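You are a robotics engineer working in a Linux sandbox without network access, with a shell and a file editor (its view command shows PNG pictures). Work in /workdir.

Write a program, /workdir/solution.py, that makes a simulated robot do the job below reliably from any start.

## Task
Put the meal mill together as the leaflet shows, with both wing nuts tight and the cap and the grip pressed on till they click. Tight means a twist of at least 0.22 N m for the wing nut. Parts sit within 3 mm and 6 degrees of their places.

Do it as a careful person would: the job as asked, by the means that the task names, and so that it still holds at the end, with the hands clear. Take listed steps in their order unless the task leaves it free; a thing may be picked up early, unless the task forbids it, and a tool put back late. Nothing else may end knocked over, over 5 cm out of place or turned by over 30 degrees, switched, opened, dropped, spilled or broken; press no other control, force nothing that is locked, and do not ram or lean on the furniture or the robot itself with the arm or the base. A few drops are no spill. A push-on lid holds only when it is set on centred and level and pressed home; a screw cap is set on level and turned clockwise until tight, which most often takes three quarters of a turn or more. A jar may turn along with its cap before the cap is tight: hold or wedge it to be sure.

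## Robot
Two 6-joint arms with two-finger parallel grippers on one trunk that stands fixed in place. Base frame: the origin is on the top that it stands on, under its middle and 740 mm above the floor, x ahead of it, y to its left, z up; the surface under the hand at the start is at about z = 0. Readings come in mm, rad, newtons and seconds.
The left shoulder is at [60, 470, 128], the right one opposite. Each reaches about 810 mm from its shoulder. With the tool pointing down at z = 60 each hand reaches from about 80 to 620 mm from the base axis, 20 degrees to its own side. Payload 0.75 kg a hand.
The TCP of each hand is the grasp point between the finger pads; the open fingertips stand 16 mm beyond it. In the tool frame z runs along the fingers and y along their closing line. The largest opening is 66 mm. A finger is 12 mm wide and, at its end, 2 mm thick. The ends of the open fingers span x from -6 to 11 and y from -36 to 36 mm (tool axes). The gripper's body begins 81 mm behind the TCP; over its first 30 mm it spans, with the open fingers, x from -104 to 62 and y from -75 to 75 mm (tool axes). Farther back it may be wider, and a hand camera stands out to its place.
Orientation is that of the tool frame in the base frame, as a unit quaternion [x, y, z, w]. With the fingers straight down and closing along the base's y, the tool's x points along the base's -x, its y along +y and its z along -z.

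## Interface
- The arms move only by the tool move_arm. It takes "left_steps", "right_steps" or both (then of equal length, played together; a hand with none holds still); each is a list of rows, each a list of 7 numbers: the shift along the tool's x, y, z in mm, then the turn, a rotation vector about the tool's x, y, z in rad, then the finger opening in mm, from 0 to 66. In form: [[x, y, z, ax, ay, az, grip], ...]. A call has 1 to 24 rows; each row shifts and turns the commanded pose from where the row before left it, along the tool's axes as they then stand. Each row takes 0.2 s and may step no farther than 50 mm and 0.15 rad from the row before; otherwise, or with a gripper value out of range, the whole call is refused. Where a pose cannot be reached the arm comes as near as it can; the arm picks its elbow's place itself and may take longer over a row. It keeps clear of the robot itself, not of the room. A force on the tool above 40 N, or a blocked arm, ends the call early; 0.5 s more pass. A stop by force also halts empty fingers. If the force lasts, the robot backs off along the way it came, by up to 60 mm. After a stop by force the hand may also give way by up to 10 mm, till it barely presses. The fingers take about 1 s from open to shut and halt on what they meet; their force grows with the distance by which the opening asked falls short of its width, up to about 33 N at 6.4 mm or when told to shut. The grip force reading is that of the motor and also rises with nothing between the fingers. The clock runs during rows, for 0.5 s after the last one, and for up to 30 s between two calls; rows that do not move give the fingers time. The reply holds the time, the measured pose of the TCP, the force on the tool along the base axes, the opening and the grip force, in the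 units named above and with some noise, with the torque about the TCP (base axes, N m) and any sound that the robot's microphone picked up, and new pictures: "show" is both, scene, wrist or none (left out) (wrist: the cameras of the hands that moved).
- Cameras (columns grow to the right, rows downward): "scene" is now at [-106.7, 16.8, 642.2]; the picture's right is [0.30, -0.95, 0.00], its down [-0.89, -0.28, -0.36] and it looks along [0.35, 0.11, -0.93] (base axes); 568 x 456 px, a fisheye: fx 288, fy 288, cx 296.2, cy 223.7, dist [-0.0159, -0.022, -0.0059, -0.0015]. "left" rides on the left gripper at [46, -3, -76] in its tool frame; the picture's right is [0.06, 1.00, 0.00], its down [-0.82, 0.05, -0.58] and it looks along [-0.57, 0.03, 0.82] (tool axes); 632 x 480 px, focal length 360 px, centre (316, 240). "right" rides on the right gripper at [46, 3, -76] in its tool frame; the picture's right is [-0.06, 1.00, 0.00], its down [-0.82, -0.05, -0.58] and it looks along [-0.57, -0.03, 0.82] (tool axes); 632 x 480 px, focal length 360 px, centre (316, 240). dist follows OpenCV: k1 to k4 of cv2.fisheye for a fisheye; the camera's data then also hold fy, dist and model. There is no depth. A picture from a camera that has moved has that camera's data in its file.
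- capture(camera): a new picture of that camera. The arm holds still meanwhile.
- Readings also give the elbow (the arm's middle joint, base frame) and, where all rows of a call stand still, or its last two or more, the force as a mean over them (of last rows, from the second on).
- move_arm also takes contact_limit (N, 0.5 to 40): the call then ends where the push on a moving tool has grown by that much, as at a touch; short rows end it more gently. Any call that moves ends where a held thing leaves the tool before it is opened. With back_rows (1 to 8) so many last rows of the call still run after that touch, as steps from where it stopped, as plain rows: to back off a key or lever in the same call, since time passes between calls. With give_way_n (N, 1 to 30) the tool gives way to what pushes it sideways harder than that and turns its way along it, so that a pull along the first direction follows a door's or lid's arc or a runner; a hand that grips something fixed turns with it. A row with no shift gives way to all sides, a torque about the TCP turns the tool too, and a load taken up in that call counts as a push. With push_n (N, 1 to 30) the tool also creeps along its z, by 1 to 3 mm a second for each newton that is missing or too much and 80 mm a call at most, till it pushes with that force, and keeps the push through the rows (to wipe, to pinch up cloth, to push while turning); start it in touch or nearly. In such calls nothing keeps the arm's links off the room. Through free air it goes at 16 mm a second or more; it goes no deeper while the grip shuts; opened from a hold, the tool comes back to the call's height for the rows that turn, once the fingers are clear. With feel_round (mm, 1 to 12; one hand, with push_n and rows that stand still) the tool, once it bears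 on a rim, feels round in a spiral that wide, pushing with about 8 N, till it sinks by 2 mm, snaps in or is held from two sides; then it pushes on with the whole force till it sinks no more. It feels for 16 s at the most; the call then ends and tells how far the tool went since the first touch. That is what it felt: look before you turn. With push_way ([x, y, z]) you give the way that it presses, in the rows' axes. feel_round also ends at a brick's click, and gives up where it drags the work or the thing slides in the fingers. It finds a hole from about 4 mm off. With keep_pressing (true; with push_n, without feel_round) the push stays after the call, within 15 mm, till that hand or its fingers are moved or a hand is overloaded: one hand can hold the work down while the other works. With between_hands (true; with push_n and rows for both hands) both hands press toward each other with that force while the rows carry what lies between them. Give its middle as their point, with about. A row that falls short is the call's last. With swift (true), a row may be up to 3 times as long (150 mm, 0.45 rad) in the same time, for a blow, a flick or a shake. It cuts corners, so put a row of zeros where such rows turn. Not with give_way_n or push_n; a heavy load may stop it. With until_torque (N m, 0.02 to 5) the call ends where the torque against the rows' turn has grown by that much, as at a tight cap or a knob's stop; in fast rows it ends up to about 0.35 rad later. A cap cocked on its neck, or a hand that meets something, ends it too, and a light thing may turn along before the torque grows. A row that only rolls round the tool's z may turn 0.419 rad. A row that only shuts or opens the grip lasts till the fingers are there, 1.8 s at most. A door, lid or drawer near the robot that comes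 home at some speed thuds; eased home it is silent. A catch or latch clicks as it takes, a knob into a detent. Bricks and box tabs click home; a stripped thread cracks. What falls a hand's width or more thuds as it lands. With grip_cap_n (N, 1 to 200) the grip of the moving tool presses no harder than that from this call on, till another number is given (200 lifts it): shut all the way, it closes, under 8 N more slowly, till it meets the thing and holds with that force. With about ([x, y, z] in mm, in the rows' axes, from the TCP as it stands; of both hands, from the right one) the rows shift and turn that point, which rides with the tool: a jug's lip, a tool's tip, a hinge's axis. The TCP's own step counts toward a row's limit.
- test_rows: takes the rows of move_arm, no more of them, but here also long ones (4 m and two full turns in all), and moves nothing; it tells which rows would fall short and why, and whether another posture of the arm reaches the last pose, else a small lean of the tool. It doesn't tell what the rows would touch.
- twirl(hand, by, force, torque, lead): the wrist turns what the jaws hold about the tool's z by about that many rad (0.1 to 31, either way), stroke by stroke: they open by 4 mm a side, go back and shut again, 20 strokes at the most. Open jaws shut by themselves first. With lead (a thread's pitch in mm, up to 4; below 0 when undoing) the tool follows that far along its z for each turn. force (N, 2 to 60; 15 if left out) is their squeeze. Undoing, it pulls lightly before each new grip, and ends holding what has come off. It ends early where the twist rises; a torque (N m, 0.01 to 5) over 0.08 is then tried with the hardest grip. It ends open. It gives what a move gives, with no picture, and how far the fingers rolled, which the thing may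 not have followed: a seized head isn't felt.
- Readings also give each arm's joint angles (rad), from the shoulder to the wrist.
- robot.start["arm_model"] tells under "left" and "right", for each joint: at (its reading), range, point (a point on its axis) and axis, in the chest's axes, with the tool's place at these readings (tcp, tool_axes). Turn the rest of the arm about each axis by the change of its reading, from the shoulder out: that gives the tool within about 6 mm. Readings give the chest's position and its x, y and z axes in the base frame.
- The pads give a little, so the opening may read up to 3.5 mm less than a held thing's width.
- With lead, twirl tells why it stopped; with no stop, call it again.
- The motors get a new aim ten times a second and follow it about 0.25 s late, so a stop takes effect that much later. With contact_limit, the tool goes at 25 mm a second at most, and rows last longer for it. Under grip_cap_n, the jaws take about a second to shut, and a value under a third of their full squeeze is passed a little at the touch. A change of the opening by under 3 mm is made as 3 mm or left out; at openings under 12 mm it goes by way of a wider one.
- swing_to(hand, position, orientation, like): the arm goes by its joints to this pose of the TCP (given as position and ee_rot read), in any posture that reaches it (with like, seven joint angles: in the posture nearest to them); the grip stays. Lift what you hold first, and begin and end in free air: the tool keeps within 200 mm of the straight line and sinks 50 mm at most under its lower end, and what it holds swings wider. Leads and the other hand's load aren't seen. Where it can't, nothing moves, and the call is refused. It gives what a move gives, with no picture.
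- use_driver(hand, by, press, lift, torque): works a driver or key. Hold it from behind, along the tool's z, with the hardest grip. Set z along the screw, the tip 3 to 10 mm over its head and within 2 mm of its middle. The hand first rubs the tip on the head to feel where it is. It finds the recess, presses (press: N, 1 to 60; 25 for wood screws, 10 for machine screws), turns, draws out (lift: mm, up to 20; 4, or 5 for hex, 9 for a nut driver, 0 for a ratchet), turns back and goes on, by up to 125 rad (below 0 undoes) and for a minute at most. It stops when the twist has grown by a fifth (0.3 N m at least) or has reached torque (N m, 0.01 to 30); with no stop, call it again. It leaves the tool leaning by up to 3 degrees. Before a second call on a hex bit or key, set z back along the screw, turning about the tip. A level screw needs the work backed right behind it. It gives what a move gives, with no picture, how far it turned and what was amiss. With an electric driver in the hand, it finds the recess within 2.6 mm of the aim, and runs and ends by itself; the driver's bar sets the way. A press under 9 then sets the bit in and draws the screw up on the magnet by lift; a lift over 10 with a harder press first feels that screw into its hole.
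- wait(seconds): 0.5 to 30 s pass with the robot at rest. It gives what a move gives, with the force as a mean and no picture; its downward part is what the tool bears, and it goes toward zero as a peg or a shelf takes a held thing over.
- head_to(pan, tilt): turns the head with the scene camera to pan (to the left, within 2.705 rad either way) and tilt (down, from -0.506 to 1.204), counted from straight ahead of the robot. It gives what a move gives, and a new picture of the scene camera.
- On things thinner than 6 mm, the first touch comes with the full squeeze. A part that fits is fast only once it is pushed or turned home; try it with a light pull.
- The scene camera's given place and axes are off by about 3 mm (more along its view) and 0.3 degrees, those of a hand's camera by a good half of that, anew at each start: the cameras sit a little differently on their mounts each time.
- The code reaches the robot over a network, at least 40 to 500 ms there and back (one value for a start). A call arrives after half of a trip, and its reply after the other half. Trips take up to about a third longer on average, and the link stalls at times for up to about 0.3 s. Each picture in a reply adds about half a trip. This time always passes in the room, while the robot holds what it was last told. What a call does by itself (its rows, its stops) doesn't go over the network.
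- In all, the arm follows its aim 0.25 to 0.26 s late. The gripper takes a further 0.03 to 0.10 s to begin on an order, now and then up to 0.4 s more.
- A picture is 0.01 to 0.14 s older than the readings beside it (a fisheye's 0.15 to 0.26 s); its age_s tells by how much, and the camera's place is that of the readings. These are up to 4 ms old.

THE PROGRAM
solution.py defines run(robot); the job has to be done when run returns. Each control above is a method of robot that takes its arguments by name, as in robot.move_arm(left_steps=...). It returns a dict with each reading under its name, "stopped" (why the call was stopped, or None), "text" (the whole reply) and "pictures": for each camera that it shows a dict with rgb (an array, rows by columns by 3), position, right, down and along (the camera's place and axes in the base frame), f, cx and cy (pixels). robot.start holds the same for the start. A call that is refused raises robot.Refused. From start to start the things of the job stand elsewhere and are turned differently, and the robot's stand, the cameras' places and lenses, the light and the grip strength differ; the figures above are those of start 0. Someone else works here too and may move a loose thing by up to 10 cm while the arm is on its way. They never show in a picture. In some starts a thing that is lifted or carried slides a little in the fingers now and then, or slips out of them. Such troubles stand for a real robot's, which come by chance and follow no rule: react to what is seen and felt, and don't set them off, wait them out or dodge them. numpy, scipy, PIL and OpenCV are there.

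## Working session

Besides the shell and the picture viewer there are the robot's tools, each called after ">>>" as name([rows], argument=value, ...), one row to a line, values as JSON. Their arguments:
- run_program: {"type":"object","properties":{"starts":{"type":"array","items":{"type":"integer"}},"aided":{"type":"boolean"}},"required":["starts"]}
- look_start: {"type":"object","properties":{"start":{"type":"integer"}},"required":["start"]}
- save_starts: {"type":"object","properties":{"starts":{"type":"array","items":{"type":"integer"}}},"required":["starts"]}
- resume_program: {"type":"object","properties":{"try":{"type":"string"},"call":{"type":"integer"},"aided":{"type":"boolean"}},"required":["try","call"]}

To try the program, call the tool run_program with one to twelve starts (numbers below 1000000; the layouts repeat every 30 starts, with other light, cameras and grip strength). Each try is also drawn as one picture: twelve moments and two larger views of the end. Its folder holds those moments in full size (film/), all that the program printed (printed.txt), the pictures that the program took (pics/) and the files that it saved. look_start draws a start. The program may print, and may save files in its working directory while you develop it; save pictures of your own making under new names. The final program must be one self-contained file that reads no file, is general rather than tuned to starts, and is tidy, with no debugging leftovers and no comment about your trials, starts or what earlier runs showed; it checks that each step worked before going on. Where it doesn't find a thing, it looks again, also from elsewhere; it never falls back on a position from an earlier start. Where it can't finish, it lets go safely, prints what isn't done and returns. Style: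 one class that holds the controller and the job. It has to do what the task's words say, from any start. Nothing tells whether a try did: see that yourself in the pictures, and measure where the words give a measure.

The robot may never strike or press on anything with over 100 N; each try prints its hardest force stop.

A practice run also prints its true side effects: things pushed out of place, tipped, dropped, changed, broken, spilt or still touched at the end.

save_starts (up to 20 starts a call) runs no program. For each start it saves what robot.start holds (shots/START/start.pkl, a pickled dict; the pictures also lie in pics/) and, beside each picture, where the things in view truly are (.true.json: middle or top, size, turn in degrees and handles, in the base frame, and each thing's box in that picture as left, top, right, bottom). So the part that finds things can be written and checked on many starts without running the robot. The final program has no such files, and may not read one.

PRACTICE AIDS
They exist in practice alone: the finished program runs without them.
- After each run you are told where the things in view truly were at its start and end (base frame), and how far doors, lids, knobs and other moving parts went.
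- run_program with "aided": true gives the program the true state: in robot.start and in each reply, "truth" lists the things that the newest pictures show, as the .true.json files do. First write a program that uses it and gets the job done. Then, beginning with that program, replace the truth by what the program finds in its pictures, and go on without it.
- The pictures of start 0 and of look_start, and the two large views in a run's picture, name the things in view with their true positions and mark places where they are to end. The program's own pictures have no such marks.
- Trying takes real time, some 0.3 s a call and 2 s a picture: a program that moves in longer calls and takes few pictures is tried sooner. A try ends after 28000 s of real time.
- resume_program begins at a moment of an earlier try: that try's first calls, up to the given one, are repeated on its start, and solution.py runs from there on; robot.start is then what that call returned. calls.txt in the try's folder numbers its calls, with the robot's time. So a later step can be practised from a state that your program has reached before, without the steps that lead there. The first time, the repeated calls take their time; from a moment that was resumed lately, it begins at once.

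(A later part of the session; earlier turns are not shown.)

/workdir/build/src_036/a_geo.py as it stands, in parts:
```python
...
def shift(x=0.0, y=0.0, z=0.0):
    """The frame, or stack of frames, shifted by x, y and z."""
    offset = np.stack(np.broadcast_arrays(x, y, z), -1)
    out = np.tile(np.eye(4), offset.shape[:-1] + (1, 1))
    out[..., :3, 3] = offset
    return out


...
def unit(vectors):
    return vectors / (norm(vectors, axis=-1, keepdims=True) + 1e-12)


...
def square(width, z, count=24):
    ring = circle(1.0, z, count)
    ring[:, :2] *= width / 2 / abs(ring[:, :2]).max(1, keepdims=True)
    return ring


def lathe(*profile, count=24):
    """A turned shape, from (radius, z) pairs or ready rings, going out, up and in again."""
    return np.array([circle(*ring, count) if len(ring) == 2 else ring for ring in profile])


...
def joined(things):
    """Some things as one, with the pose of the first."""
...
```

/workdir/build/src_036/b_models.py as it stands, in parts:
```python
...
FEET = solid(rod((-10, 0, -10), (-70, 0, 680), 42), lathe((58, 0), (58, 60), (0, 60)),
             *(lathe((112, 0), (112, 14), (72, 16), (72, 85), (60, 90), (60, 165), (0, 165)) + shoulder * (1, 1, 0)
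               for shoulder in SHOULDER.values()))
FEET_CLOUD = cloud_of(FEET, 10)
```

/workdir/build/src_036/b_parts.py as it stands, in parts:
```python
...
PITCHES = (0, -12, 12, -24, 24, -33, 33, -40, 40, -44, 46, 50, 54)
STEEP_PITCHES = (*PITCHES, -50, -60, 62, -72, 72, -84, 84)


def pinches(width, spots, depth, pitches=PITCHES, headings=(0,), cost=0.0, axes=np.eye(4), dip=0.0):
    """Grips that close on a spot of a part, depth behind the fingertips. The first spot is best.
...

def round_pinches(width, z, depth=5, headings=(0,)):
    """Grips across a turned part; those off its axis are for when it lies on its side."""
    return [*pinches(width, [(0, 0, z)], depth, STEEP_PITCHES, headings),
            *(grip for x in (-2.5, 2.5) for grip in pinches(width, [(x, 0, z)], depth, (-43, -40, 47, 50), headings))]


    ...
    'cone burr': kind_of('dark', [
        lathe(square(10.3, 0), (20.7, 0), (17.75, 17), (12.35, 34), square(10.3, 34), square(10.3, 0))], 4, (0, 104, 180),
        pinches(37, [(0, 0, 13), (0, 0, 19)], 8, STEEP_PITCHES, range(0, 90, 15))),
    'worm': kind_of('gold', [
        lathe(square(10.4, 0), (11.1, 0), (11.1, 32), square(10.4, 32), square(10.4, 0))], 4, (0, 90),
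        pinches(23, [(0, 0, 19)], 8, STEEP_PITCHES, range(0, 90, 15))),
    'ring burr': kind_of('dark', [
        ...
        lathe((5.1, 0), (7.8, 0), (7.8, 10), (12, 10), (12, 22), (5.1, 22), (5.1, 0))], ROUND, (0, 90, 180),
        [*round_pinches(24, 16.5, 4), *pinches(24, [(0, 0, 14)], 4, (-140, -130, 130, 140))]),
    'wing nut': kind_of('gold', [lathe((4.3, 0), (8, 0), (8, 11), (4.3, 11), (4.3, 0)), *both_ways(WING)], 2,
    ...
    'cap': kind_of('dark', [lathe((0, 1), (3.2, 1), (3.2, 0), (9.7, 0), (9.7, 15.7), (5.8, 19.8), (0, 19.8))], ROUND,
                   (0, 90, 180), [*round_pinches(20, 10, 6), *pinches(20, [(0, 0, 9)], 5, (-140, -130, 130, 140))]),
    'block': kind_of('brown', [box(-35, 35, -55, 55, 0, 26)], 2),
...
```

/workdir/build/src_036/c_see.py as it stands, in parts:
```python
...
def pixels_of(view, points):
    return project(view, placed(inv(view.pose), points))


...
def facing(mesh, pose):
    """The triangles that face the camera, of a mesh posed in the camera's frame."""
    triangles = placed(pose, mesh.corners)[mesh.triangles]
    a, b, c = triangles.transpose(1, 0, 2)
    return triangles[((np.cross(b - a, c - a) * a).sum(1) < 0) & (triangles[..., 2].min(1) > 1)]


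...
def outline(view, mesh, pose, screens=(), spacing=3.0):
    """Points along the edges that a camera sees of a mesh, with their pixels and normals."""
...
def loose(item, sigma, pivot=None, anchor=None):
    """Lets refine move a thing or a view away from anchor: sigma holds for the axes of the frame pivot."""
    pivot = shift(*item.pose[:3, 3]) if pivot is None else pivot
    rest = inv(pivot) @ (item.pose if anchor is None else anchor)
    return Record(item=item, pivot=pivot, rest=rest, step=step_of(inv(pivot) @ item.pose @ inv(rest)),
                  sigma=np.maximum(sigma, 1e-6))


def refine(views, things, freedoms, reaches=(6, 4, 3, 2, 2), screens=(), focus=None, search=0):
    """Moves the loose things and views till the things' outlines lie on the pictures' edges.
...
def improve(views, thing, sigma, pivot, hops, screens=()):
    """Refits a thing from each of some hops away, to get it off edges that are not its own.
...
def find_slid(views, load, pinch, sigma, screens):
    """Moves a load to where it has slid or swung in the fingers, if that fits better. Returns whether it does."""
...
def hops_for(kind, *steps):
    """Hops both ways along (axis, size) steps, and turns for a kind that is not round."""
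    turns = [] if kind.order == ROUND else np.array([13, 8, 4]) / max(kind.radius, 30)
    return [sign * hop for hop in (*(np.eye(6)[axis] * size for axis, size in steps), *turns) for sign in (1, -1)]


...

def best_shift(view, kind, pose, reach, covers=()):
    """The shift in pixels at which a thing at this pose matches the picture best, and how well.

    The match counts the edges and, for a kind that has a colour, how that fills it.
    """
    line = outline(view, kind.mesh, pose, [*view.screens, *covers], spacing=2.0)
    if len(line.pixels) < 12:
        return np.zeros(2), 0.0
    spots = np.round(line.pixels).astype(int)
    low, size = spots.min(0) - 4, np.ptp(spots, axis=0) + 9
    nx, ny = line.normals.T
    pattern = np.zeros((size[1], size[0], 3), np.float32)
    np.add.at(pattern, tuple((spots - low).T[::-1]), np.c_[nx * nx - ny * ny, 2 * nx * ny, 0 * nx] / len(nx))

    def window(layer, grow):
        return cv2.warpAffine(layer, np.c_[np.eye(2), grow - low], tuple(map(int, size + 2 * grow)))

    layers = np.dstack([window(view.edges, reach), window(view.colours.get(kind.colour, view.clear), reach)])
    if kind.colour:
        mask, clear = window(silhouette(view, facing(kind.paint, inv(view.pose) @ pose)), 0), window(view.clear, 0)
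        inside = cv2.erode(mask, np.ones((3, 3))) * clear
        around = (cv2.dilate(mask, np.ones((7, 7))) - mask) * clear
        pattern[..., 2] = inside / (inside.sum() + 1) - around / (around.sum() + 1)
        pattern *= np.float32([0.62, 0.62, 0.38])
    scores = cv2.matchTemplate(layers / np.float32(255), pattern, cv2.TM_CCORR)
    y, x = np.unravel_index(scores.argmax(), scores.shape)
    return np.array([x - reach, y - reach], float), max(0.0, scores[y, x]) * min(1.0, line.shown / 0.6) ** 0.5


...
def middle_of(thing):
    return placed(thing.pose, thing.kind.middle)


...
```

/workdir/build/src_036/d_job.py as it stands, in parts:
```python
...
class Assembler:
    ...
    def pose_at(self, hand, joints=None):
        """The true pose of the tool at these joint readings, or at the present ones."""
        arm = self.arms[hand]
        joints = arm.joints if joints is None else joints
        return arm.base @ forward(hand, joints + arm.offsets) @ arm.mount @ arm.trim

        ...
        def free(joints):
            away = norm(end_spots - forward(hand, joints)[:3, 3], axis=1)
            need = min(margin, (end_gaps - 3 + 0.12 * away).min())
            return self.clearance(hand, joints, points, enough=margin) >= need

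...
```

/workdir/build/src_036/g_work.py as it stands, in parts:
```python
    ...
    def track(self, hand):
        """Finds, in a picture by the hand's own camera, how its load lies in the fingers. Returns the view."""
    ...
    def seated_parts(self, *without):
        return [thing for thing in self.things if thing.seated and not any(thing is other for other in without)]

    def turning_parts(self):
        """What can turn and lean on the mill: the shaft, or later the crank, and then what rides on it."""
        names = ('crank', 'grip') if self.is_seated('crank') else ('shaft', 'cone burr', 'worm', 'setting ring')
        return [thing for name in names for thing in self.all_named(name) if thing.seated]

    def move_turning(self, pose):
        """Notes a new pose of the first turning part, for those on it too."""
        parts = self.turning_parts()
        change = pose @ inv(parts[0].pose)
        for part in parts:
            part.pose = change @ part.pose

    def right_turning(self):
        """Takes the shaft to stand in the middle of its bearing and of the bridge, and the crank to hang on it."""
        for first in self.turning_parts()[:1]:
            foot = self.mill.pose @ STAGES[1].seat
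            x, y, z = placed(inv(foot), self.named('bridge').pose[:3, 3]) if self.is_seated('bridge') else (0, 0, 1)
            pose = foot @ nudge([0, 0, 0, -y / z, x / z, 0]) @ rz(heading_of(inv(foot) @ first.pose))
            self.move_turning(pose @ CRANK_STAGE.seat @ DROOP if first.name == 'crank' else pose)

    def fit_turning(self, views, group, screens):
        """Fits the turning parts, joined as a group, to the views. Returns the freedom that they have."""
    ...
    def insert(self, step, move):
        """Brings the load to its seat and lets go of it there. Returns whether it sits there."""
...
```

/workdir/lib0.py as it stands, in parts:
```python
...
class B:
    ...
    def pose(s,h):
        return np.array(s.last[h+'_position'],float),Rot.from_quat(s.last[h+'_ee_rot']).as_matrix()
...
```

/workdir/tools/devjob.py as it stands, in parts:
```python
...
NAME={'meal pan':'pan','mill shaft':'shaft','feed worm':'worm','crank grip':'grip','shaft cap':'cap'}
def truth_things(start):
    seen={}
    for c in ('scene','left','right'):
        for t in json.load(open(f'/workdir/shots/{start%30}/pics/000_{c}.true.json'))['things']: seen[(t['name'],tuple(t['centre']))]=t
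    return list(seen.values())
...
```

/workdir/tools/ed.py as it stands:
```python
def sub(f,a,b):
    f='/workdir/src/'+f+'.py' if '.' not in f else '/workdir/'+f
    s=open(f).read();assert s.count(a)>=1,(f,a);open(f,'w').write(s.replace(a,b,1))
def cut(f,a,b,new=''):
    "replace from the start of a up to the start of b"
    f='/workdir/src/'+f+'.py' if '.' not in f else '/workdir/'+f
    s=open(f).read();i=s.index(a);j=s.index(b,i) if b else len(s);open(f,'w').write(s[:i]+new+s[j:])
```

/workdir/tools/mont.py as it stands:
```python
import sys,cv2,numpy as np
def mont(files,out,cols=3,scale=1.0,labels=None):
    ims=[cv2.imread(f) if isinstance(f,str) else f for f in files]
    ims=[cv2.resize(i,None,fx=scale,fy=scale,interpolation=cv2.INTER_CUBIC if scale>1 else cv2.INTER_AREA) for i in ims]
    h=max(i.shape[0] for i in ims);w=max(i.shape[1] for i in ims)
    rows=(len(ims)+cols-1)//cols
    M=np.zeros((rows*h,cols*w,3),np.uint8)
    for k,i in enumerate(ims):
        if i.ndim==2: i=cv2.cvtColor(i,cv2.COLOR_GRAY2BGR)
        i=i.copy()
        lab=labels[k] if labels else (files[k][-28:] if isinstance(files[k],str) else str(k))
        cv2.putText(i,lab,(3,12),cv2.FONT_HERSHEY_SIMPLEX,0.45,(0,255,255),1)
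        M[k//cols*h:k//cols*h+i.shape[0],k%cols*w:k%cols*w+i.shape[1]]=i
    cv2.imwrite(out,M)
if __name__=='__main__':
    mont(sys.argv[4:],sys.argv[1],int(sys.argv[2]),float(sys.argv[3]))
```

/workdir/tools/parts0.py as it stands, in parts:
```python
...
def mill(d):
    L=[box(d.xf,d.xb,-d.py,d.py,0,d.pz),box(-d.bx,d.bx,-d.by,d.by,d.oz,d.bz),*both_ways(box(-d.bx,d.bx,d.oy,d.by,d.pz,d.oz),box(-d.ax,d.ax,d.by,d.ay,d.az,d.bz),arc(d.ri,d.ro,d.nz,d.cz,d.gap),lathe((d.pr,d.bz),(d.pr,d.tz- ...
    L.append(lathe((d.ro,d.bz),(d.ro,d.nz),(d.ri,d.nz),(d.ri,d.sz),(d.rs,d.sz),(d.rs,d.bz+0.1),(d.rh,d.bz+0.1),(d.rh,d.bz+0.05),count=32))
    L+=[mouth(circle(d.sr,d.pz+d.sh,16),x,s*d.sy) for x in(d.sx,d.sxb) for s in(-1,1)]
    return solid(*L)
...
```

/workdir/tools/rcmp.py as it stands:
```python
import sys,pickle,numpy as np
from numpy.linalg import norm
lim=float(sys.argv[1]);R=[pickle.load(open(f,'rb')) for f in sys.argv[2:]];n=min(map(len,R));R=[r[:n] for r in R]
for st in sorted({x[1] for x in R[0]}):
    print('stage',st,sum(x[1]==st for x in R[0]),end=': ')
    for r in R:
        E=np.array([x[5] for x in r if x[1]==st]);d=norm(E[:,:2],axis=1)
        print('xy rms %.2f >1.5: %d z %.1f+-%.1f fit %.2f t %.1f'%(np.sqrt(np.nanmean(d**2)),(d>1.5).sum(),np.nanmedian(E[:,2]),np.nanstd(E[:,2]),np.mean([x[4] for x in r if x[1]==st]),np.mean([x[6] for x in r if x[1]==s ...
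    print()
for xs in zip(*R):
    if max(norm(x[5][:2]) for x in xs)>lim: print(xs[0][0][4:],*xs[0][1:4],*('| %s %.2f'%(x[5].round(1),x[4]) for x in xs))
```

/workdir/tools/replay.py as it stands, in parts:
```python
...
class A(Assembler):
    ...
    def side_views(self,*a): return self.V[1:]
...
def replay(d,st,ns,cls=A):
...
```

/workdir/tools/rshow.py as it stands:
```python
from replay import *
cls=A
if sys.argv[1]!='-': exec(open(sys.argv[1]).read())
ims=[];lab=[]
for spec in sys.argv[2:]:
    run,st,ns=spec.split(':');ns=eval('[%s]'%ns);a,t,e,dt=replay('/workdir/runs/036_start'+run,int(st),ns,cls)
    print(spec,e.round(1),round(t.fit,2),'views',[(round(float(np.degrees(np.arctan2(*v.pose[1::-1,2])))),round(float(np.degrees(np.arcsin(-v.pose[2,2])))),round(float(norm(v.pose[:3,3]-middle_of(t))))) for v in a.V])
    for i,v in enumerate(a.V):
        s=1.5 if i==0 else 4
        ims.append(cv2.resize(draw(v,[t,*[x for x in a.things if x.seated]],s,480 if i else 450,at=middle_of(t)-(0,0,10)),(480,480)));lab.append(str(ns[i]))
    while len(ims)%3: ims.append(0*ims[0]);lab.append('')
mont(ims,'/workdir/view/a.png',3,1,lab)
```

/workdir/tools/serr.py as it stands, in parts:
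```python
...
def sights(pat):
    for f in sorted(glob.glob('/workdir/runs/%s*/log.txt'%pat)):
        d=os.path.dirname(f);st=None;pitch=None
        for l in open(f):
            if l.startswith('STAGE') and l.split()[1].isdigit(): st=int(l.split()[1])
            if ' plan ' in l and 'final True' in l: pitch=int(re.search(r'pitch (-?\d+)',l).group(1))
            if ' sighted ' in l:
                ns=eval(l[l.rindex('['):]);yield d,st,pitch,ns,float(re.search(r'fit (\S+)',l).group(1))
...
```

View /workdir/view/a.png

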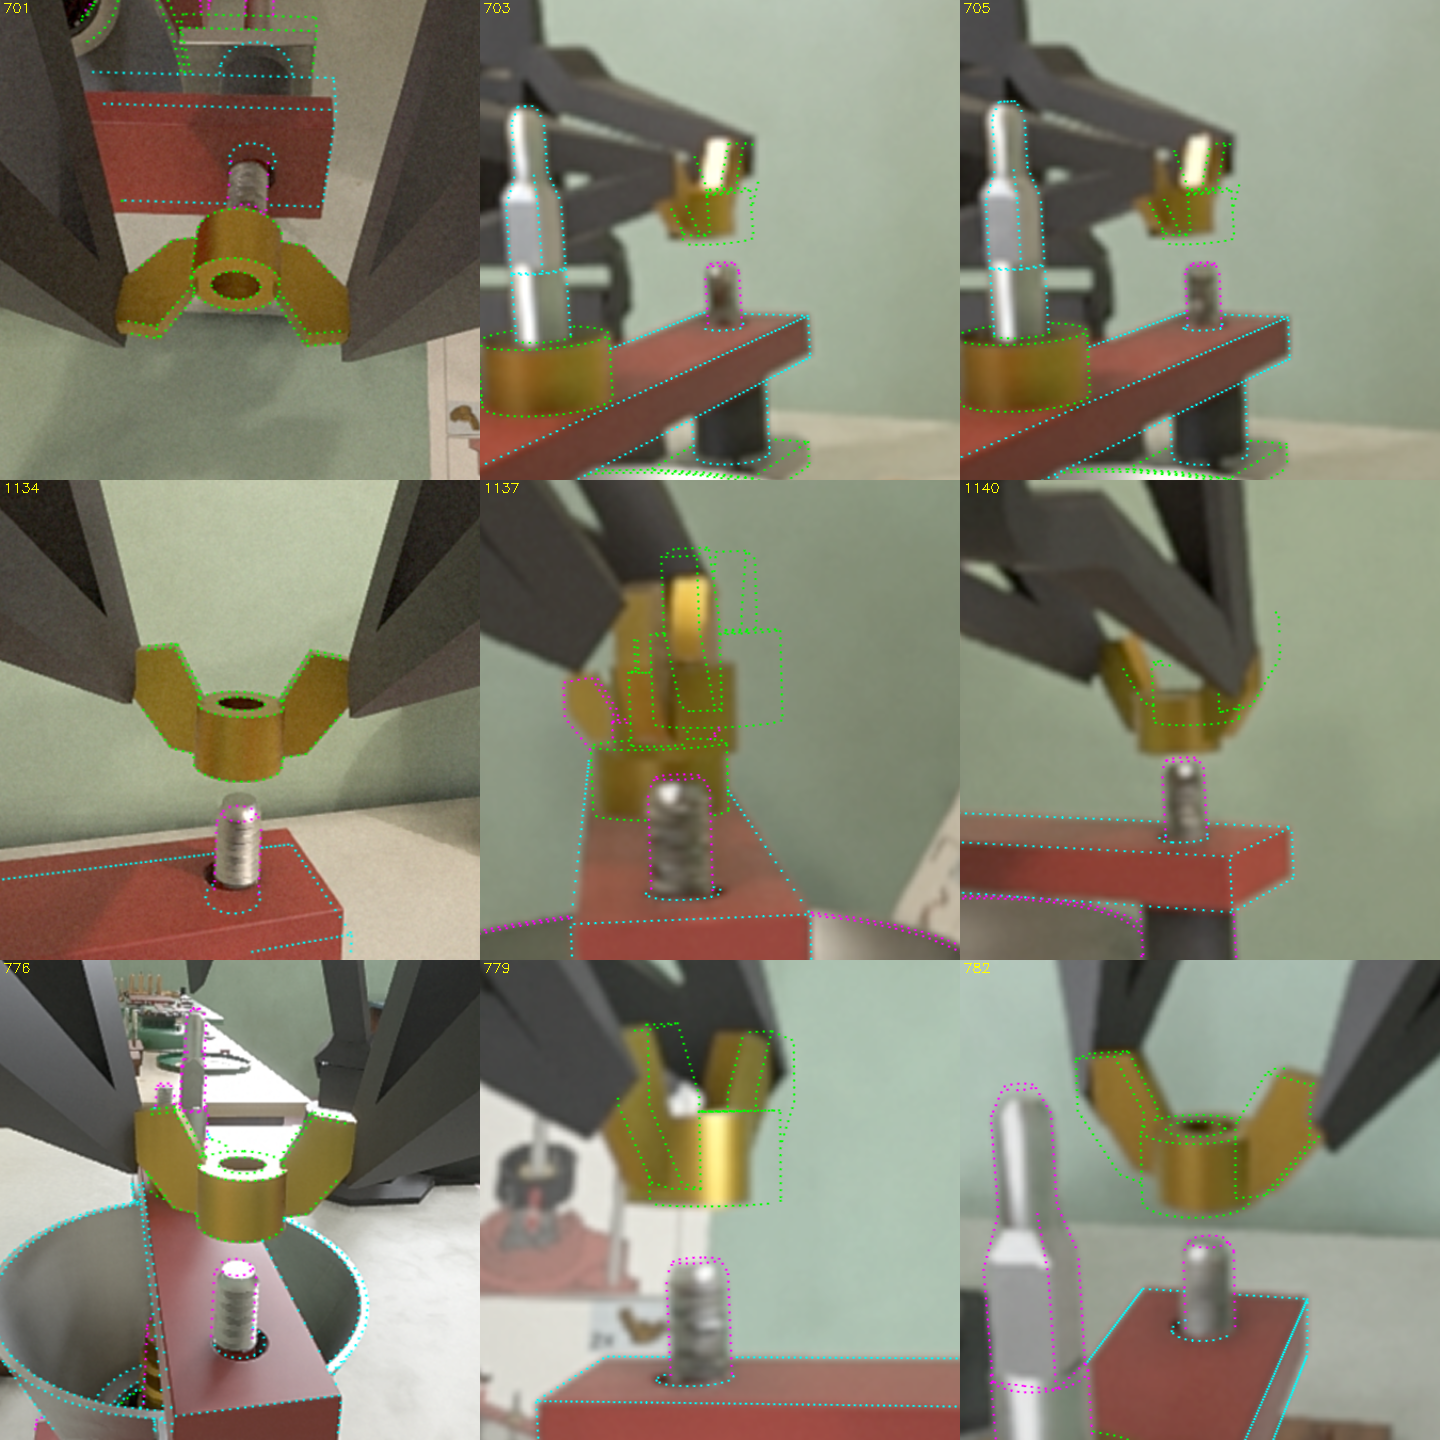

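```bash
cd /workdir/tools && export OMP_NUM_THREADS=1 OPENBLAS_NUM_THREADS=1; python - <<'E'
from devjob import *
seen={}
for s in (0,1,2,3):
    for t in truth_things(s):
        seen.setdefault(t['name'],[]).append((t['size'],t['tilt']))
for n,l in seen.items():
    k=KINDS.get(NAME.get(n,n));print(n,l[:3],np.ptp(k.mesh.corners,axis=0).round(1) if k else '')
E
sed -n 29,70p dev.py | cut -c1-250
```

```text
meal pan [([58.0, 120.0, 34.0], 0), ([58.0, 120.0, 34.0], 0), ([58.0, 120.0, 34.0], 0)] [ 57.2 118.6  33.6]
mill shaft [([16.0, 16.0, 196.0], 0), ([16.0, 16.0, 196.0], 0), ([16.0, 16.0, 196.0], 0)] [ 16.1  16.1 196. ]
cone burr [([41.0, 41.0, 34.0], 0), ([41.0, 41.0, 34.0], 0), ([41.0, 41.0, 34.0], 0)] [41.6 41.6 34. ]
ring burr [([58.0, 72.0, 28.0], 0), ([58.0, 72.0, 28.0], 0), ([58.0, 72.0, 28.0], 0)] [57.7 71.2 28. ]
feed worm [([23.0, 23.0, 32.0], 0), ([23.0, 23.0, 32.0], 0), ([23.0, 23.0, 32.0], 0)] [22.3 22.3 32. ]
hopper [([176.0, 116.0, 66.0], 0), ([176.0, 116.0, 66.0], 0), ([176.0, 116.0, 66.0], 0)] [116.  175.2  66. ]
spacer [([18.0, 18.0, 20.0], 0), ([18.0, 18.0, 20.0], 0), ([18.0, 18.0, 20.0], 0)] [17.7 17.7 20. ]
bridge [([180.0, 28.0, 10.0], 0), ([180.0, 28.0, 10.0], 0), ([180.0, 28.0, 10.0], 0)] [ 28. 180.  10.]
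bush [([24.0, 24.0, 22.0], 0), ([24.0, 24.0, 22.0], 0), ([24.0, 24.0, 22.0], 0)] [24.1 24.1 22. ]
setting ring [([32.0, 32.0, 14.0], 0), ([32.0, 32.0, 14.0], 0), ([32.0, 32.0, 14.0], 0)] [32.6 32.6 13.5]
crank [([133.0, 24.0, 45.0], 0), ([133.0, 24.0, 45.0], 0), ([133.0, 24.0, 45.0], 0)] [132.8  23.9  44.8]
wing nut [([38.0, 16.0, 21.0], 90), ([38.0, 16.0, 21.0], 90), ([38.0, 16.0, 21.0], 90)] [16.1 38.  21. ]
crank grip [([31.0, 31.0, 60.0], 87), ([31.0, 31.0, 60.0], 87), ([31.0, 31.0, 60.0], 87)] [31.2 31.2 59.7]
shaft cap [([20.0, 20.0, 20.0], 0), ([20.0, 20.0, 20.0], 0), ([20.0, 20.0, 20.0], 0)] [19.5 19.5 19.8]
peg board [([100.0, 100.0, 20.0], 0)] 
def dimfit(make,d,views,poses,fixed=(),reaches=(4,3,2,2,1.5),prior=2.0,sig=(3,3,3,.02,.02,.02),verbose=True,poses0=None):
    "each view has its own world pose of the thing, with a prior sig in the thing's axes"
    d=dict(d);d0=dict(d);names=[k for k in d if k not in fixed];nd=len(names);P0=list(poses0 or poses);poses=list(poses);W=np.array(sig,float)**-2
    for reach in reaches:
        m=make(Record(**d));dV=[(make(Record(**{**d,k:d[k]+0.01})).corners-m.corners)/0.01 for k in names];obs=[]
        for v,T in zip(views,poses):
            o=outline(v,m,T,v.screens,2);obs.append((o,*find_edges(v,o,reach)) if len(o.points) else None)
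        x=np.zeros(nd)
        for it in range(4):
            N=nd+6*len(views);H=np.zeros((N,N));g=np.zeros(N)
            H[:nd,:nd]+=np.eye(nd)/prior**2;g[:nd]+=(x+[d[k]-d0[k] for k in names])/prior**2;rs=[]
            for i,(v,ob) in enumerate(zip(views,obs)):
                T=poses[i];k=np.arange(nd+6*i,nd+6*i+6);H[k,k]+=W;g[k]+=W*step_of(inv(P0[i])@T)
                if ob is None: continue
                o,goal,w=ob;E=m.edges[o.edge];dp=[a[E[:,0]]*(1-o.share[:,None])+a[E[:,1]]*o.share[:,None] for a in dV]
                p=o.points+sum(a*b for a,b in zip(dp,x))
                f=lambda T,p:((pixels_of(v,placed(T,p))-goal)*o.normals).sum(1)
                r=f(T,p)
                J=np.stack([(f(T,p+0.01*a)-r)/0.01 for a in dp]+[(f(T@nudge(e),p)-r)/e.sum() for e in np.diag([.01]*3+[1e-4]*3)],1)
                c=max(0.5,reach*0.25);ww=w/(1+(r/c)**2)**2/c**2/4
                ix=np.r_[:nd,k];H[np.ix_(ix,ix)]+=J.T@(J*ww[:,None]);g[ix]+=J.T@(ww*r);rs.append((w*(abs(r)<0.9)).mean())
            s=-np.linalg.solve(H,g);x+=s[:nd]
            poses=[T@nudge(s[nd+6*i:nd+6*i+6]) for i,T in enumerate(poses)]
        for k,a in zip(names,x): d[k]+=a
    sd=np.sqrt(np.diag(inv(H)))[:nd]
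    if verbose: print(' '.join('%s=%.2f(%.2f)'%(k,d[k],s) for k,s in zip(names,sd)));print('fit',np.round(rs,2))
    return d,poses
```

```bash
cd /workdir/tools && cat > /tmp/depth.py <<'E'
import sys;sys.path.insert(0,'/workdir/tools')
from replay import *
import collections
want=eval(sys.argv[1]);R=collections.defaultdict(list);cnt=collections.Counter()
for d,st,pitch,ns,fit in sights('036'):
    if st in want and len(ns)==3 and cnt[d,st]<1:
        cnt[d,st]+=1
        a,t,e,dt=replay(d,st,ns);own=a.V[0];ray=unit(middle_of(t)-own.pose[:3,3]);S=joined(a.seated_parts())
        u=Record(**vars(t));u.pose=shift(*(-a.mill.pose[:3,:3]@(e+(0,0,1.5))))@t.pose
        if np.isnan(e).any(): continue
        improve(a.V[1:],u,(2,2,2,0.01,0.01,0.02),shift(*middle_of(u)),hops_for(u.kind,(0,2),(1,2),(2,2)),[S])
        w=Record(**vars(t));refine([own],[w],[loose(w,(5,5,5,0.05,0.05,0.05))],(4,3,2,2),[S])
        refine([own],[S],[],(2,),[w]) if 0 else None
        dd=middle_of(w)-middle_of(u);R[st].append(dd@ray)
        print(d[-7:],st,pitch,ns[0],'own-side along %.1f lateral %.1f fits %.2f %.2f'%(dd@ray,norm(np.cross(dd,ray)),w.fit,u.fit),'side err',(e+a.mill.pose[:3,:3].T@(middle_of(u)-middle_of(t))).round(1),'dist %.0f'%norm(middle_of(w)-own.pose[:3,3]),flush=True)
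print({k:np.median(v).round(1) for k,v in R.items()})
E
export OMP_NUM_THREADS=1 OPENBLAS_NUM_THREADS=1; (python /tmp/depth.py "(10,11)" > /tmp/d1.txt 2>&1 & python /tmp/depth.py "(3,6,9,12,14,15)" > /tmp/d2.txt 2>&1; wait); cat /tmp/d1.txt; tail -1 /tmp/d2.txt; awk '{print $2,$7,$9}' /tmp/d2.txt | sort -n | awk '{a[$1]=a[$1]" "$2"/"$3} END{for(k in a) print k,a[k]}'
```

```text
_start1 10 -84 671 own-side along 2.3 lateral 3.2 fits 0.90 0.59 side err [-0.2  0.3 -1.3] dist 102
_start1 11 84 938 own-side along 5.6 lateral 4.5 fits 0.82 0.67 side err [ 0.4 -0.5 -1.8] dist 98
start11 10 -84 744 own-side along -0.7 lateral 1.4 fits 0.82 0.65 side err [ 0.4 -0.3 -0.3] dist 101
start11 11 50 909 own-side along 1.5 lateral 0.6 fits 0.95 0.75 side err [-0.2 -0.3 -1.3] dist 109
start19 10 50 820 own-side along 4.9 lateral 1.1 fits 0.89 0.61 side err [ 0.7 -0.2 -2.1] dist 101
start19 11 -84 1011 own-side along -1.5 lateral 4.8 fits 0.94 0.62 side err [ 0.   0.7 -2.5] dist 106
_start2 10 -84 901 own-side along 0.4 lateral 1.9 fits 0.68 0.82 side err [-0.1 -0.1 -0.4] dist 101
_start2 11 72 1063 own-side along 0.6 lateral 0.9 fits 0.95 0.54 side err [-0.4 -0.2 -0.8] dist 102
start22 10 47 596 own-side along 0.5 lateral 1.3 fits 0.67 0.91 side err [ 0.2  0.4 -1.9] dist 105
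start22 11 84 751 own-side along 0.8 lateral 1.1 fits 0.16 0.84 side err [-0.2  0.  -0.8] dist 96
start23 10 84 712 own-side along 2.1 lateral 4.2 fits 0.76 0.62 side err [ 0.3  0.1 -1.1] dist 95
start23 11 -84 872 own-side along -1.8 lateral 3.9 fits 0.94 0.69 side err [ 0.3 -0.8 -1.6] dist 100
start25 10 50 739 own-side along 1.7 lateral 4.2 fits 0.91 0.74 side err [-0.8  1.  -1. ] dist 102
start25 11 -84 934 own-side along 1.0 lateral 5.3 fits 0.94 0.71 side err [-0.4  0.1 -2. ] dist 106
start26 10 72 754 own-side along 2.1 lateral 3.0 fits 0.97 0.63 side err [ 0.   0.1 -0.8] dist 102
start26 11 50 924 own-side along 1.7 lateral 5.4 fits 0.83 0.70 side err [-0.7  0.2 -1.2] dist 105
start27 10 47 740 own-side along 0.7 lateral 0.7 fits 0.29 0.73 side err [-0.  -0.6 -1. ] dist 104
start27 11 84 933 own-side along 1.0 lateral 1.8 fits 0.88 0.59 side err [ 0.4 -0.8 -1.8] dist 100
{10: np.float64(1.7), 11: np.float64(1.0)}
{3: np.float64(0.3), 6: np.float64(0.3), 9: np.float64(-0.1), 12: np.float64(-0.2), 14: np.float64(1.5), 15: np.float64(-1.0)}
6  -0.1/0.8 -2.1/1.1 -2.4/0.2 0.1/0.3 0.3/0.7 0.5/1.9 0.9/1.4 0.9/2.5 1.4/0.4
9  -0.1/0.2 -0.1/1.0 -0.2/0.4 -0.3/0.5 -0.6/1.5 -3.1/1.8 0.1/0.3 0.3/0.3 0.5/0.3
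12  -0.1/1.4 -0.2/1.4 -0.4/1.0 -0.5/0.7 -0.7/0.8 -0.9/0.8 0.4/1.2 1.1/1.0 1.2/1.4
14  -0.4/0.2 0.0/1.6 0.3/0.4 0.4/0.3 1.5/0.6 1.8/0.3 1.8/0.7 2.0/1.7 2.2/1.0
np.float64(0.3),  12:/14:
15  -0.6/0.9 -0.7/0.4 -0.7/0.8 -1.0/0.0 -1.3/0.6 -1.3/1.0 -1.3/1.3 -2.8/4.7 1.0/0.7
3  -0.0/1.1 -0.2/1.2 -0.2/1.8 0.3/1.4 0.4/0.9 0.9/0.5 1.4/0.9 1.4/2.8
```

```bash
cd /workdir && python - <<'E'
import sys;sys.path.insert(0,'/workdir/tools')
from ed import *
sub('c_see','''def best_shift(view, kind, pose, reach, covers=()):
    """The shift in pixels at which a thing at this pose matches the picture best, and how well.

    The match counts the edges and, for a kind that has a colour, how that fills it.
    """
    line = outline(view, kind.mesh, pose, [*view.screens, *covers], spacing=2.0)
    if len(line.pixels) < 12:
        return np.zeros(2), 0.0
''','''def shift_scores(view, kind, pose, reach, covers=()):
    """How well a thing at this pose matches the picture, for each shift of up to reach pixels.

    The match counts the edges and, for a kind that has a colour, how that fills it.
    """
    line = outline(view, kind.mesh, pose, [*view.screens, *covers], spacing=2.0)
    if len(line.pixels) < 12:
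        return np.zeros((2 * reach + 1,) * 2, np.float32)
''')
sub('c_see','''    scores = cv2.matchTemplate(layers / np.float32(255), pattern, cv2.TM_CCORR)
    y, x = np.unravel_index(scores.argmax(), scores.shape)
    return np.array([x - reach, y - reach], float), max(0.0, scores[y, x]) * min(1.0, line.shown / 0.6) ** 0.5
''','''    return cv2.matchTemplate(layers / np.float32(255), pattern, cv2.TM_CCORR) * min(1.0, line.shown / 0.6) ** 0.5


def best_shift(view, kind, pose, reach, covers=()):
    """The shift in pixels at which a thing at this pose matches the picture best, and how well."""
    scores = shift_scores(view, kind, pose, reach, covers)
    y, x = np.unravel_index(scores.argmax(), scores.shape)
    return np.array([x - reach, y - reach], float) * scores.any(), max(0.0, scores[y, x])


def best_offset(views, thing, screens):
    """The shift in space, of up to some 10 mm, by which a thing suits all the views best."""
    offsets, middle = np.array(list(product(np.arange(-9, 9.1, 0.75), repeat=3))), middle_of(thing)
    merit = -0.002 * (offsets**2).sum(1)
    for view in views:
        covers = [facing(screen.kind.mesh, inv(view.pose) @ screen.pose) for screen in screens]
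        moves = np.round(pixels_of(view, middle + offsets) - pixels_of(view, middle)).astype(int)
        reach = int(abs(moves).max())
        merit += shift_scores(view, thing.kind, thing.pose, reach, covers)[tuple((moves + reach).T[::-1])]
    return shift(*offsets[merit.argmax()])
''')
E
cat > tools/ex_v.py <<'E'
VAR=os.environ['VAR']
class cls(A):
    def sight(self, hand, focus, thing=None, sides=2):
        arm = self.arms[hand]
        arm.trim = np.eye(4)
        thing, sigma, views = arm.load, (2, 2, 2, 0.03, 0.03, 0.02), [self.track(hand)]
        views += self.side_views(hand, focus, sides)
        self.right_turning()
        given, turning = views[0].pose, self.turning_parts()
        riding = any(thing is part for part in turning)
        groups = [joined(self.seated_parts(thing, *turning))]
        groups += [joined([part for part in turning if part is not thing])] if turning else []
        if 'o' in VAR:
            seen = Record(**vars(groups[0]))
            improve(views[:1], seen, (2, 2, 2, 0.004, 0.004, 0.004), shift(*focus), [], [*groups[1:], thing])
            views[0].pose = groups[0].pose @ inv(seen.pose) @ given
            thing.pose = views[0].pose @ inv(given) @ thing.pose
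            given = views[0].pose
        freedoms = [loose(view, (1, 1, 1, 0.004, 0.004, 0.004), shift(*focus)) for view in views]
        refine(views, groups[:1], freedoms, (6, 4, 3, 2), [*groups[1:], thing], focus)
        if turning:
            freedoms.append(self.fit_turning(views, groups[1], [groups[0], *[thing] * (not riding)]))
            self.move_turning(groups[1].pose)
        thing.pose = views[0].pose @ inv(given) @ thing.pose
        if 'v' in VAR:
            move = best_offset(views[1:], thing, groups)
            thing.pose, views[0].pose = move @ thing.pose, move @ views[0].pose
            freedoms[0] = loose(views[0], (1.5, 1.5, 1.5, 0.004, 0.004, 0.004), shift(*focus))
        if 's' in VAR:
            given = thing.pose
            improve(views[1:], thing, (1, 1, 1, 0.003, 0.003, 0.003), shift(*middle_of(thing)), [], groups)
            views[0].pose = thing.pose @ inv(given) @ views[0].pose
            freedoms[0] = loose(views[0], (1.5, 1.5, 1.5, 0.004, 0.004, 0.004), shift(*focus))
        freedoms.append(loose(thing, sigma, shift(*middle_of(thing))))
        improve(views, thing, sigma, freedoms[-1].pivot, hops_for(thing.kind, (0, 2.5), (1, 2.5), (2, 2.5)), groups)
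        tool = views[0].pose @ inv(arm.lens)
        if thing is arm.load and thing.fit < 0.5 and find_slid(views[::-1], thing, tool @ PINCH, sigma, groups):
            arm.held, freedoms[-1] = inv(tool) @ thing.pose, loose(thing, sigma, shift(*middle_of(thing)))
        freedoms = [loose(free.item, free.sigma, free.pivot, free.pivot @ free.rest) for free in freedoms]
        refine(views, [*groups, thing], freedoms, (9, 6, 4, 3, 2, 2), focus=focus)
        if turning:
            pose = thing.pose
            self.move_turning(groups[1].pose)
            thing.pose, turning[0].fit = pose, groups[1].fit
        tool = thing.pose @ inv(arm.held)
        arm.trim = inv(self.pose_at(hand)) @ tool
        return views
E
cd tools && export OMP_NUM_THREADS=1 OPENBLAS_NUM_THREADS=1 && (VAR=v python replay.py 036 "(10,11)" /tmp/rv_nut.pkl ex_v.py > /tmp/r0a.txt 2>&1 & VAR=ov python replay.py 036 "(10,11)" /tmp/rov_nut.pkl ex_v.py > /tmp/r0b.txt 2>&1; wait); cat /tmp/r0a.txt /tmp/r0b.txt | head; python rcmp.py 9 /tmp/r0_nut.pkl /tmp/rv_nut.pkl /tmp/rov_nut.pkl;  python rcmp.py 1.6 /tmp/rv_nut.pkl /tmp/rov_nut.pkl
```

```text
Still running in the background as job /tmp/bash_jobs.1000/cef701f1b37d (pid 17426).
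```

```bash
cd /workdir && python - <<'E'
import sys;sys.path.insert(0,'/workdir/tools')
from ed import *
sub('b_parts','''        lathe(square(10.3, 0), (20.7, 0), (17.75, 17), (12.35, 34), square(10.3, 34), square(10.3, 0))], 4, (0, 104, 180),
        pinches(37, [(0, 0, 13), (0, 0, 19)], 8, STEEP_PITCHES, range(0, 90, 15))),''','''        lathe(square(10.3, 0), (20.7, 0), (17.75, 17), (12.35, 34), square(10.3, 34), square(10.3, 0))],
        4, (0, 104, 180),
        [*pinches(38, [(0, 0, 17), (0, 0, 21)], 14, STEEP_PITCHES, range(0, 90, 15)),
         *pinches(37, [(0, 0, 19)], 8, STEEP_PITCHES, range(0, 90, 15), 2.0),
         *pinches(40, [(0, 0, 9)], 9, UPTURNED_PITCHES, range(0, 90, 15))]),''')
sub('b_parts','''STEEP_PITCHES = (*PITCHES, -50, -60, 62, -72, 72, -84, 84)
''','''STEEP_PITCHES = (*PITCHES, -50, -60, 62, -72, 72, -84, 84)
UPTURNED_PITCHES = (-140, -130, 130, 140)
''')
sub('b_parts','''def round_pinches(width, z, depth=5, headings=(0,)):
    """Grips across a turned part; those off its axis are for when it lies on its side."""
    return [*pinches(width, [(0, 0, z)], depth, STEEP_PITCHES, headings),
            *(grip for x in (-2.5, 2.5) for grip in pinches(width, [(x, 0, z)], depth, (-43, -40, 47, 50), headings))]''','''def round_pinches(width, z, depth=5):
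    """Grips across a turned part; those off its axis are for when it lies on its side."""
    return [*pinches(width, [(0, 0, z)], depth, STEEP_PITCHES),
            *(grip for x in (-2.5, 2.5) for grip in pinches(width, [(x, 0, z)], depth, (-43, -40, 47, 50), cost=0.6))]''')
sub('b_parts','[*round_pinches(24, 16.5, 4), *pinches(24, [(0, 0, 14)], 4, (-140, -130, 130, 140))]','[*round_pinches(24, 18, 6), *pinches(24, [(0, 0, 14)], 4, UPTURNED_PITCHES)]')
sub('b_parts','*pinches(20, [(0, 0, 9)], 5, (-140, -130, 130, 140))]','*pinches(20, [(0, 0, 9)], 5, UPTURNED_PITCHES)]')
sub('b_models','''             *(lathe((112, 0), (112, 14), (72, 16), (72, 85), (60, 90), (60, 165), (0, 165)) + shoulder * (1, 1, 0)
               for shoulder in SHOULDER.values()))''','''             *(loft + shoulder * (1, 1, 0) for shoulder in SHOULDER.values() for loft in (
                 lathe((112, 0), (112, 14), (72, 16), (72, 85), (60, 90), (60, 165), (0, 165)),
                 box(-190, -70, -50, 50, 0, 70))))''')
E
sleep 240; cat /tmp/bash_jobs.1000/cef701f1b37d/stdout
```

```text
stage 10 20: xy rms 2.93 >1.5: 16 z -0.7+-2.2 fit 0.54 t 5.2 | xy rms 0.96 >1.5: 1 z -1.0+-1.3 fit 0.67 t 5.0 | xy rms 1.10 >1.5: 3 z -1.0+-1.3 fit 0.68 t 6.5 | 
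stage 11 39: xy rms 3.24 >1.5: 31 z 0.5+-3.2 fit 0.54 t 11.1 | xy rms 1.84 >1.5: 13 z -1.4+-1.6 fit 0.68 t 11.4 | xy rms 1.67 >1.5: 11 z -1.3+-1.5 fit 0.69 t 17.3 | 
stage 10 20: xy rms 0.96 >1.5: 1 z -1.0+-1.3 fit 0.67 t 5.0 | xy rms 1.10 >1.5: 3 z -1.0+-1.3 fit 0.68 t 6.5 | 
stage 11 39: xy rms 1.84 >1.5: 13 z -1.4+-1.6 fit 0.68 t 11.4 | xy rms 1.67 >1.5: 11 z -1.3+-1.5 fit 0.69 t 17.3 | 
start1 11 84 [955, 957, 959] | [ 2.2 -3.7 -1.2] 0.60 | [ 2.2 -3.7 -1.2] 0.61
start1 11 84 [970, 972, 974] | [ 0.6 -2.5 -2.3] 0.54 | [-0.7  0.4 -2.4] 0.65
start1 11 84 [980, 982, 984] | [ 2.3 -3.5 -1.3] 0.63 | [ 1.5 -2.4 -1.3] 0.64
start1 11 84 [986, 988, 990] | [ 1.6 -3.  -1.4] 0.58 | [ 0.8 -0.5 -2. ] 0.71
start1 11 84 [1009, 1011, 1013] | [ 1.1 -3.3 -0.8] 0.65 | [ 0.2 -0.5 -0.8] 0.71
start1 11 84 [1034, 1036, 1038] | [ 1.  -0.6 -1.5] 0.63 | [ 1.5 -2.4 -1.4] 0.63
start11 10 -84 [744, 747, 750] | [ 1.2 -1.5 -0.3] 0.53 | [ 1.1 -1.5 -0.3] 0.53
start19 11 -84 [1037, 1039, 1041] | [-3.5  0.6 -5.5] 0.70 | [-3.8  0.7 -5.6] 0.68
start19 11 -84 [1047, 1049, 1051] | [-1.5 -0.4 -3. ] 0.81 | [-1.6 -0.2 -3. ] 0.79
start2 11 72 [1063, 1065, 1067] | [ 0.4  1.  -0.4] 0.63 | [ 0.8  2.  -0.6] 0.63
start23 11 -84 [872, 874, 876] | [ 2.2 -1.1  0.5] 0.61 | [ 1.5 -1.4  1.1] 0.57
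start23 11 -84 [886, 888, 890] | [-0.8  2.3 -3.7] 0.68 | [-0.8  2.3 -3.7] 0.67
start23 11 -84 [896, 898, 901] | [ 1.3 -1.2  0.6] 0.69 | [ 1.2 -1.1  0.5] 0.70
start25 11 -84 [934, 936, 939] | [-0.9 -2.6 -0.4] 0.71 | [-0.5 -0.8 -0.5] 0.77
start25 11 -84 [950, 952, 955] | [-1.1  0.1 -3.8] 0.61 | [ 0.9  3.6 -1.8] 0.69
start25 11 -84 [966, 968, 971] | [ 0.3  2.  -5.8] 0.58 | [ 0.   2.  -5.4] 0.55
start25 11 -84 [1001, 1004, 1007] | [ 0.6 -2.5 -0.3] 0.63 | [-0.2 -0.5 -1.7] 0.69
start27 10 47 [767, 770, 773] | [ 0.2  0.1 -3.3] 0.46 | [-0.2  2.6 -3.2] 0.58
```

```bash
cd /workdir/tools && export OMP_NUM_THREADS=1 OPENBLAS_NUM_THREADS=1; VAR=ov python rshow.py ex_v.py 1:11:955,957,959 25:11:950,952,955 19:11:1037,1039,1041 23:11:886,888,890
```

```text
1:11:955,957,959 [ 2.2 -3.7 -1.2] 0.61 views [(-13, -32, 97), (103, 8, 176), (133, 8, 175)]
25:11:950,952,955 [ 0.9  3.6 -1.8] 0.69 views [(-37, 40, 106), (148, 18, 180), (73, 7, 184)]
19:11:1037,1039,1041 [-3.8  0.7 -5.6] 0.68 views [(-33, 38, 105), (88, 8, 180), (177, 41, 177)]
23:11:886,888,890 [-0.8  2.3 -3.7] 0.67 views [(-31, 40, 100), (103, 8, 180), (148, 30, 180)]
```

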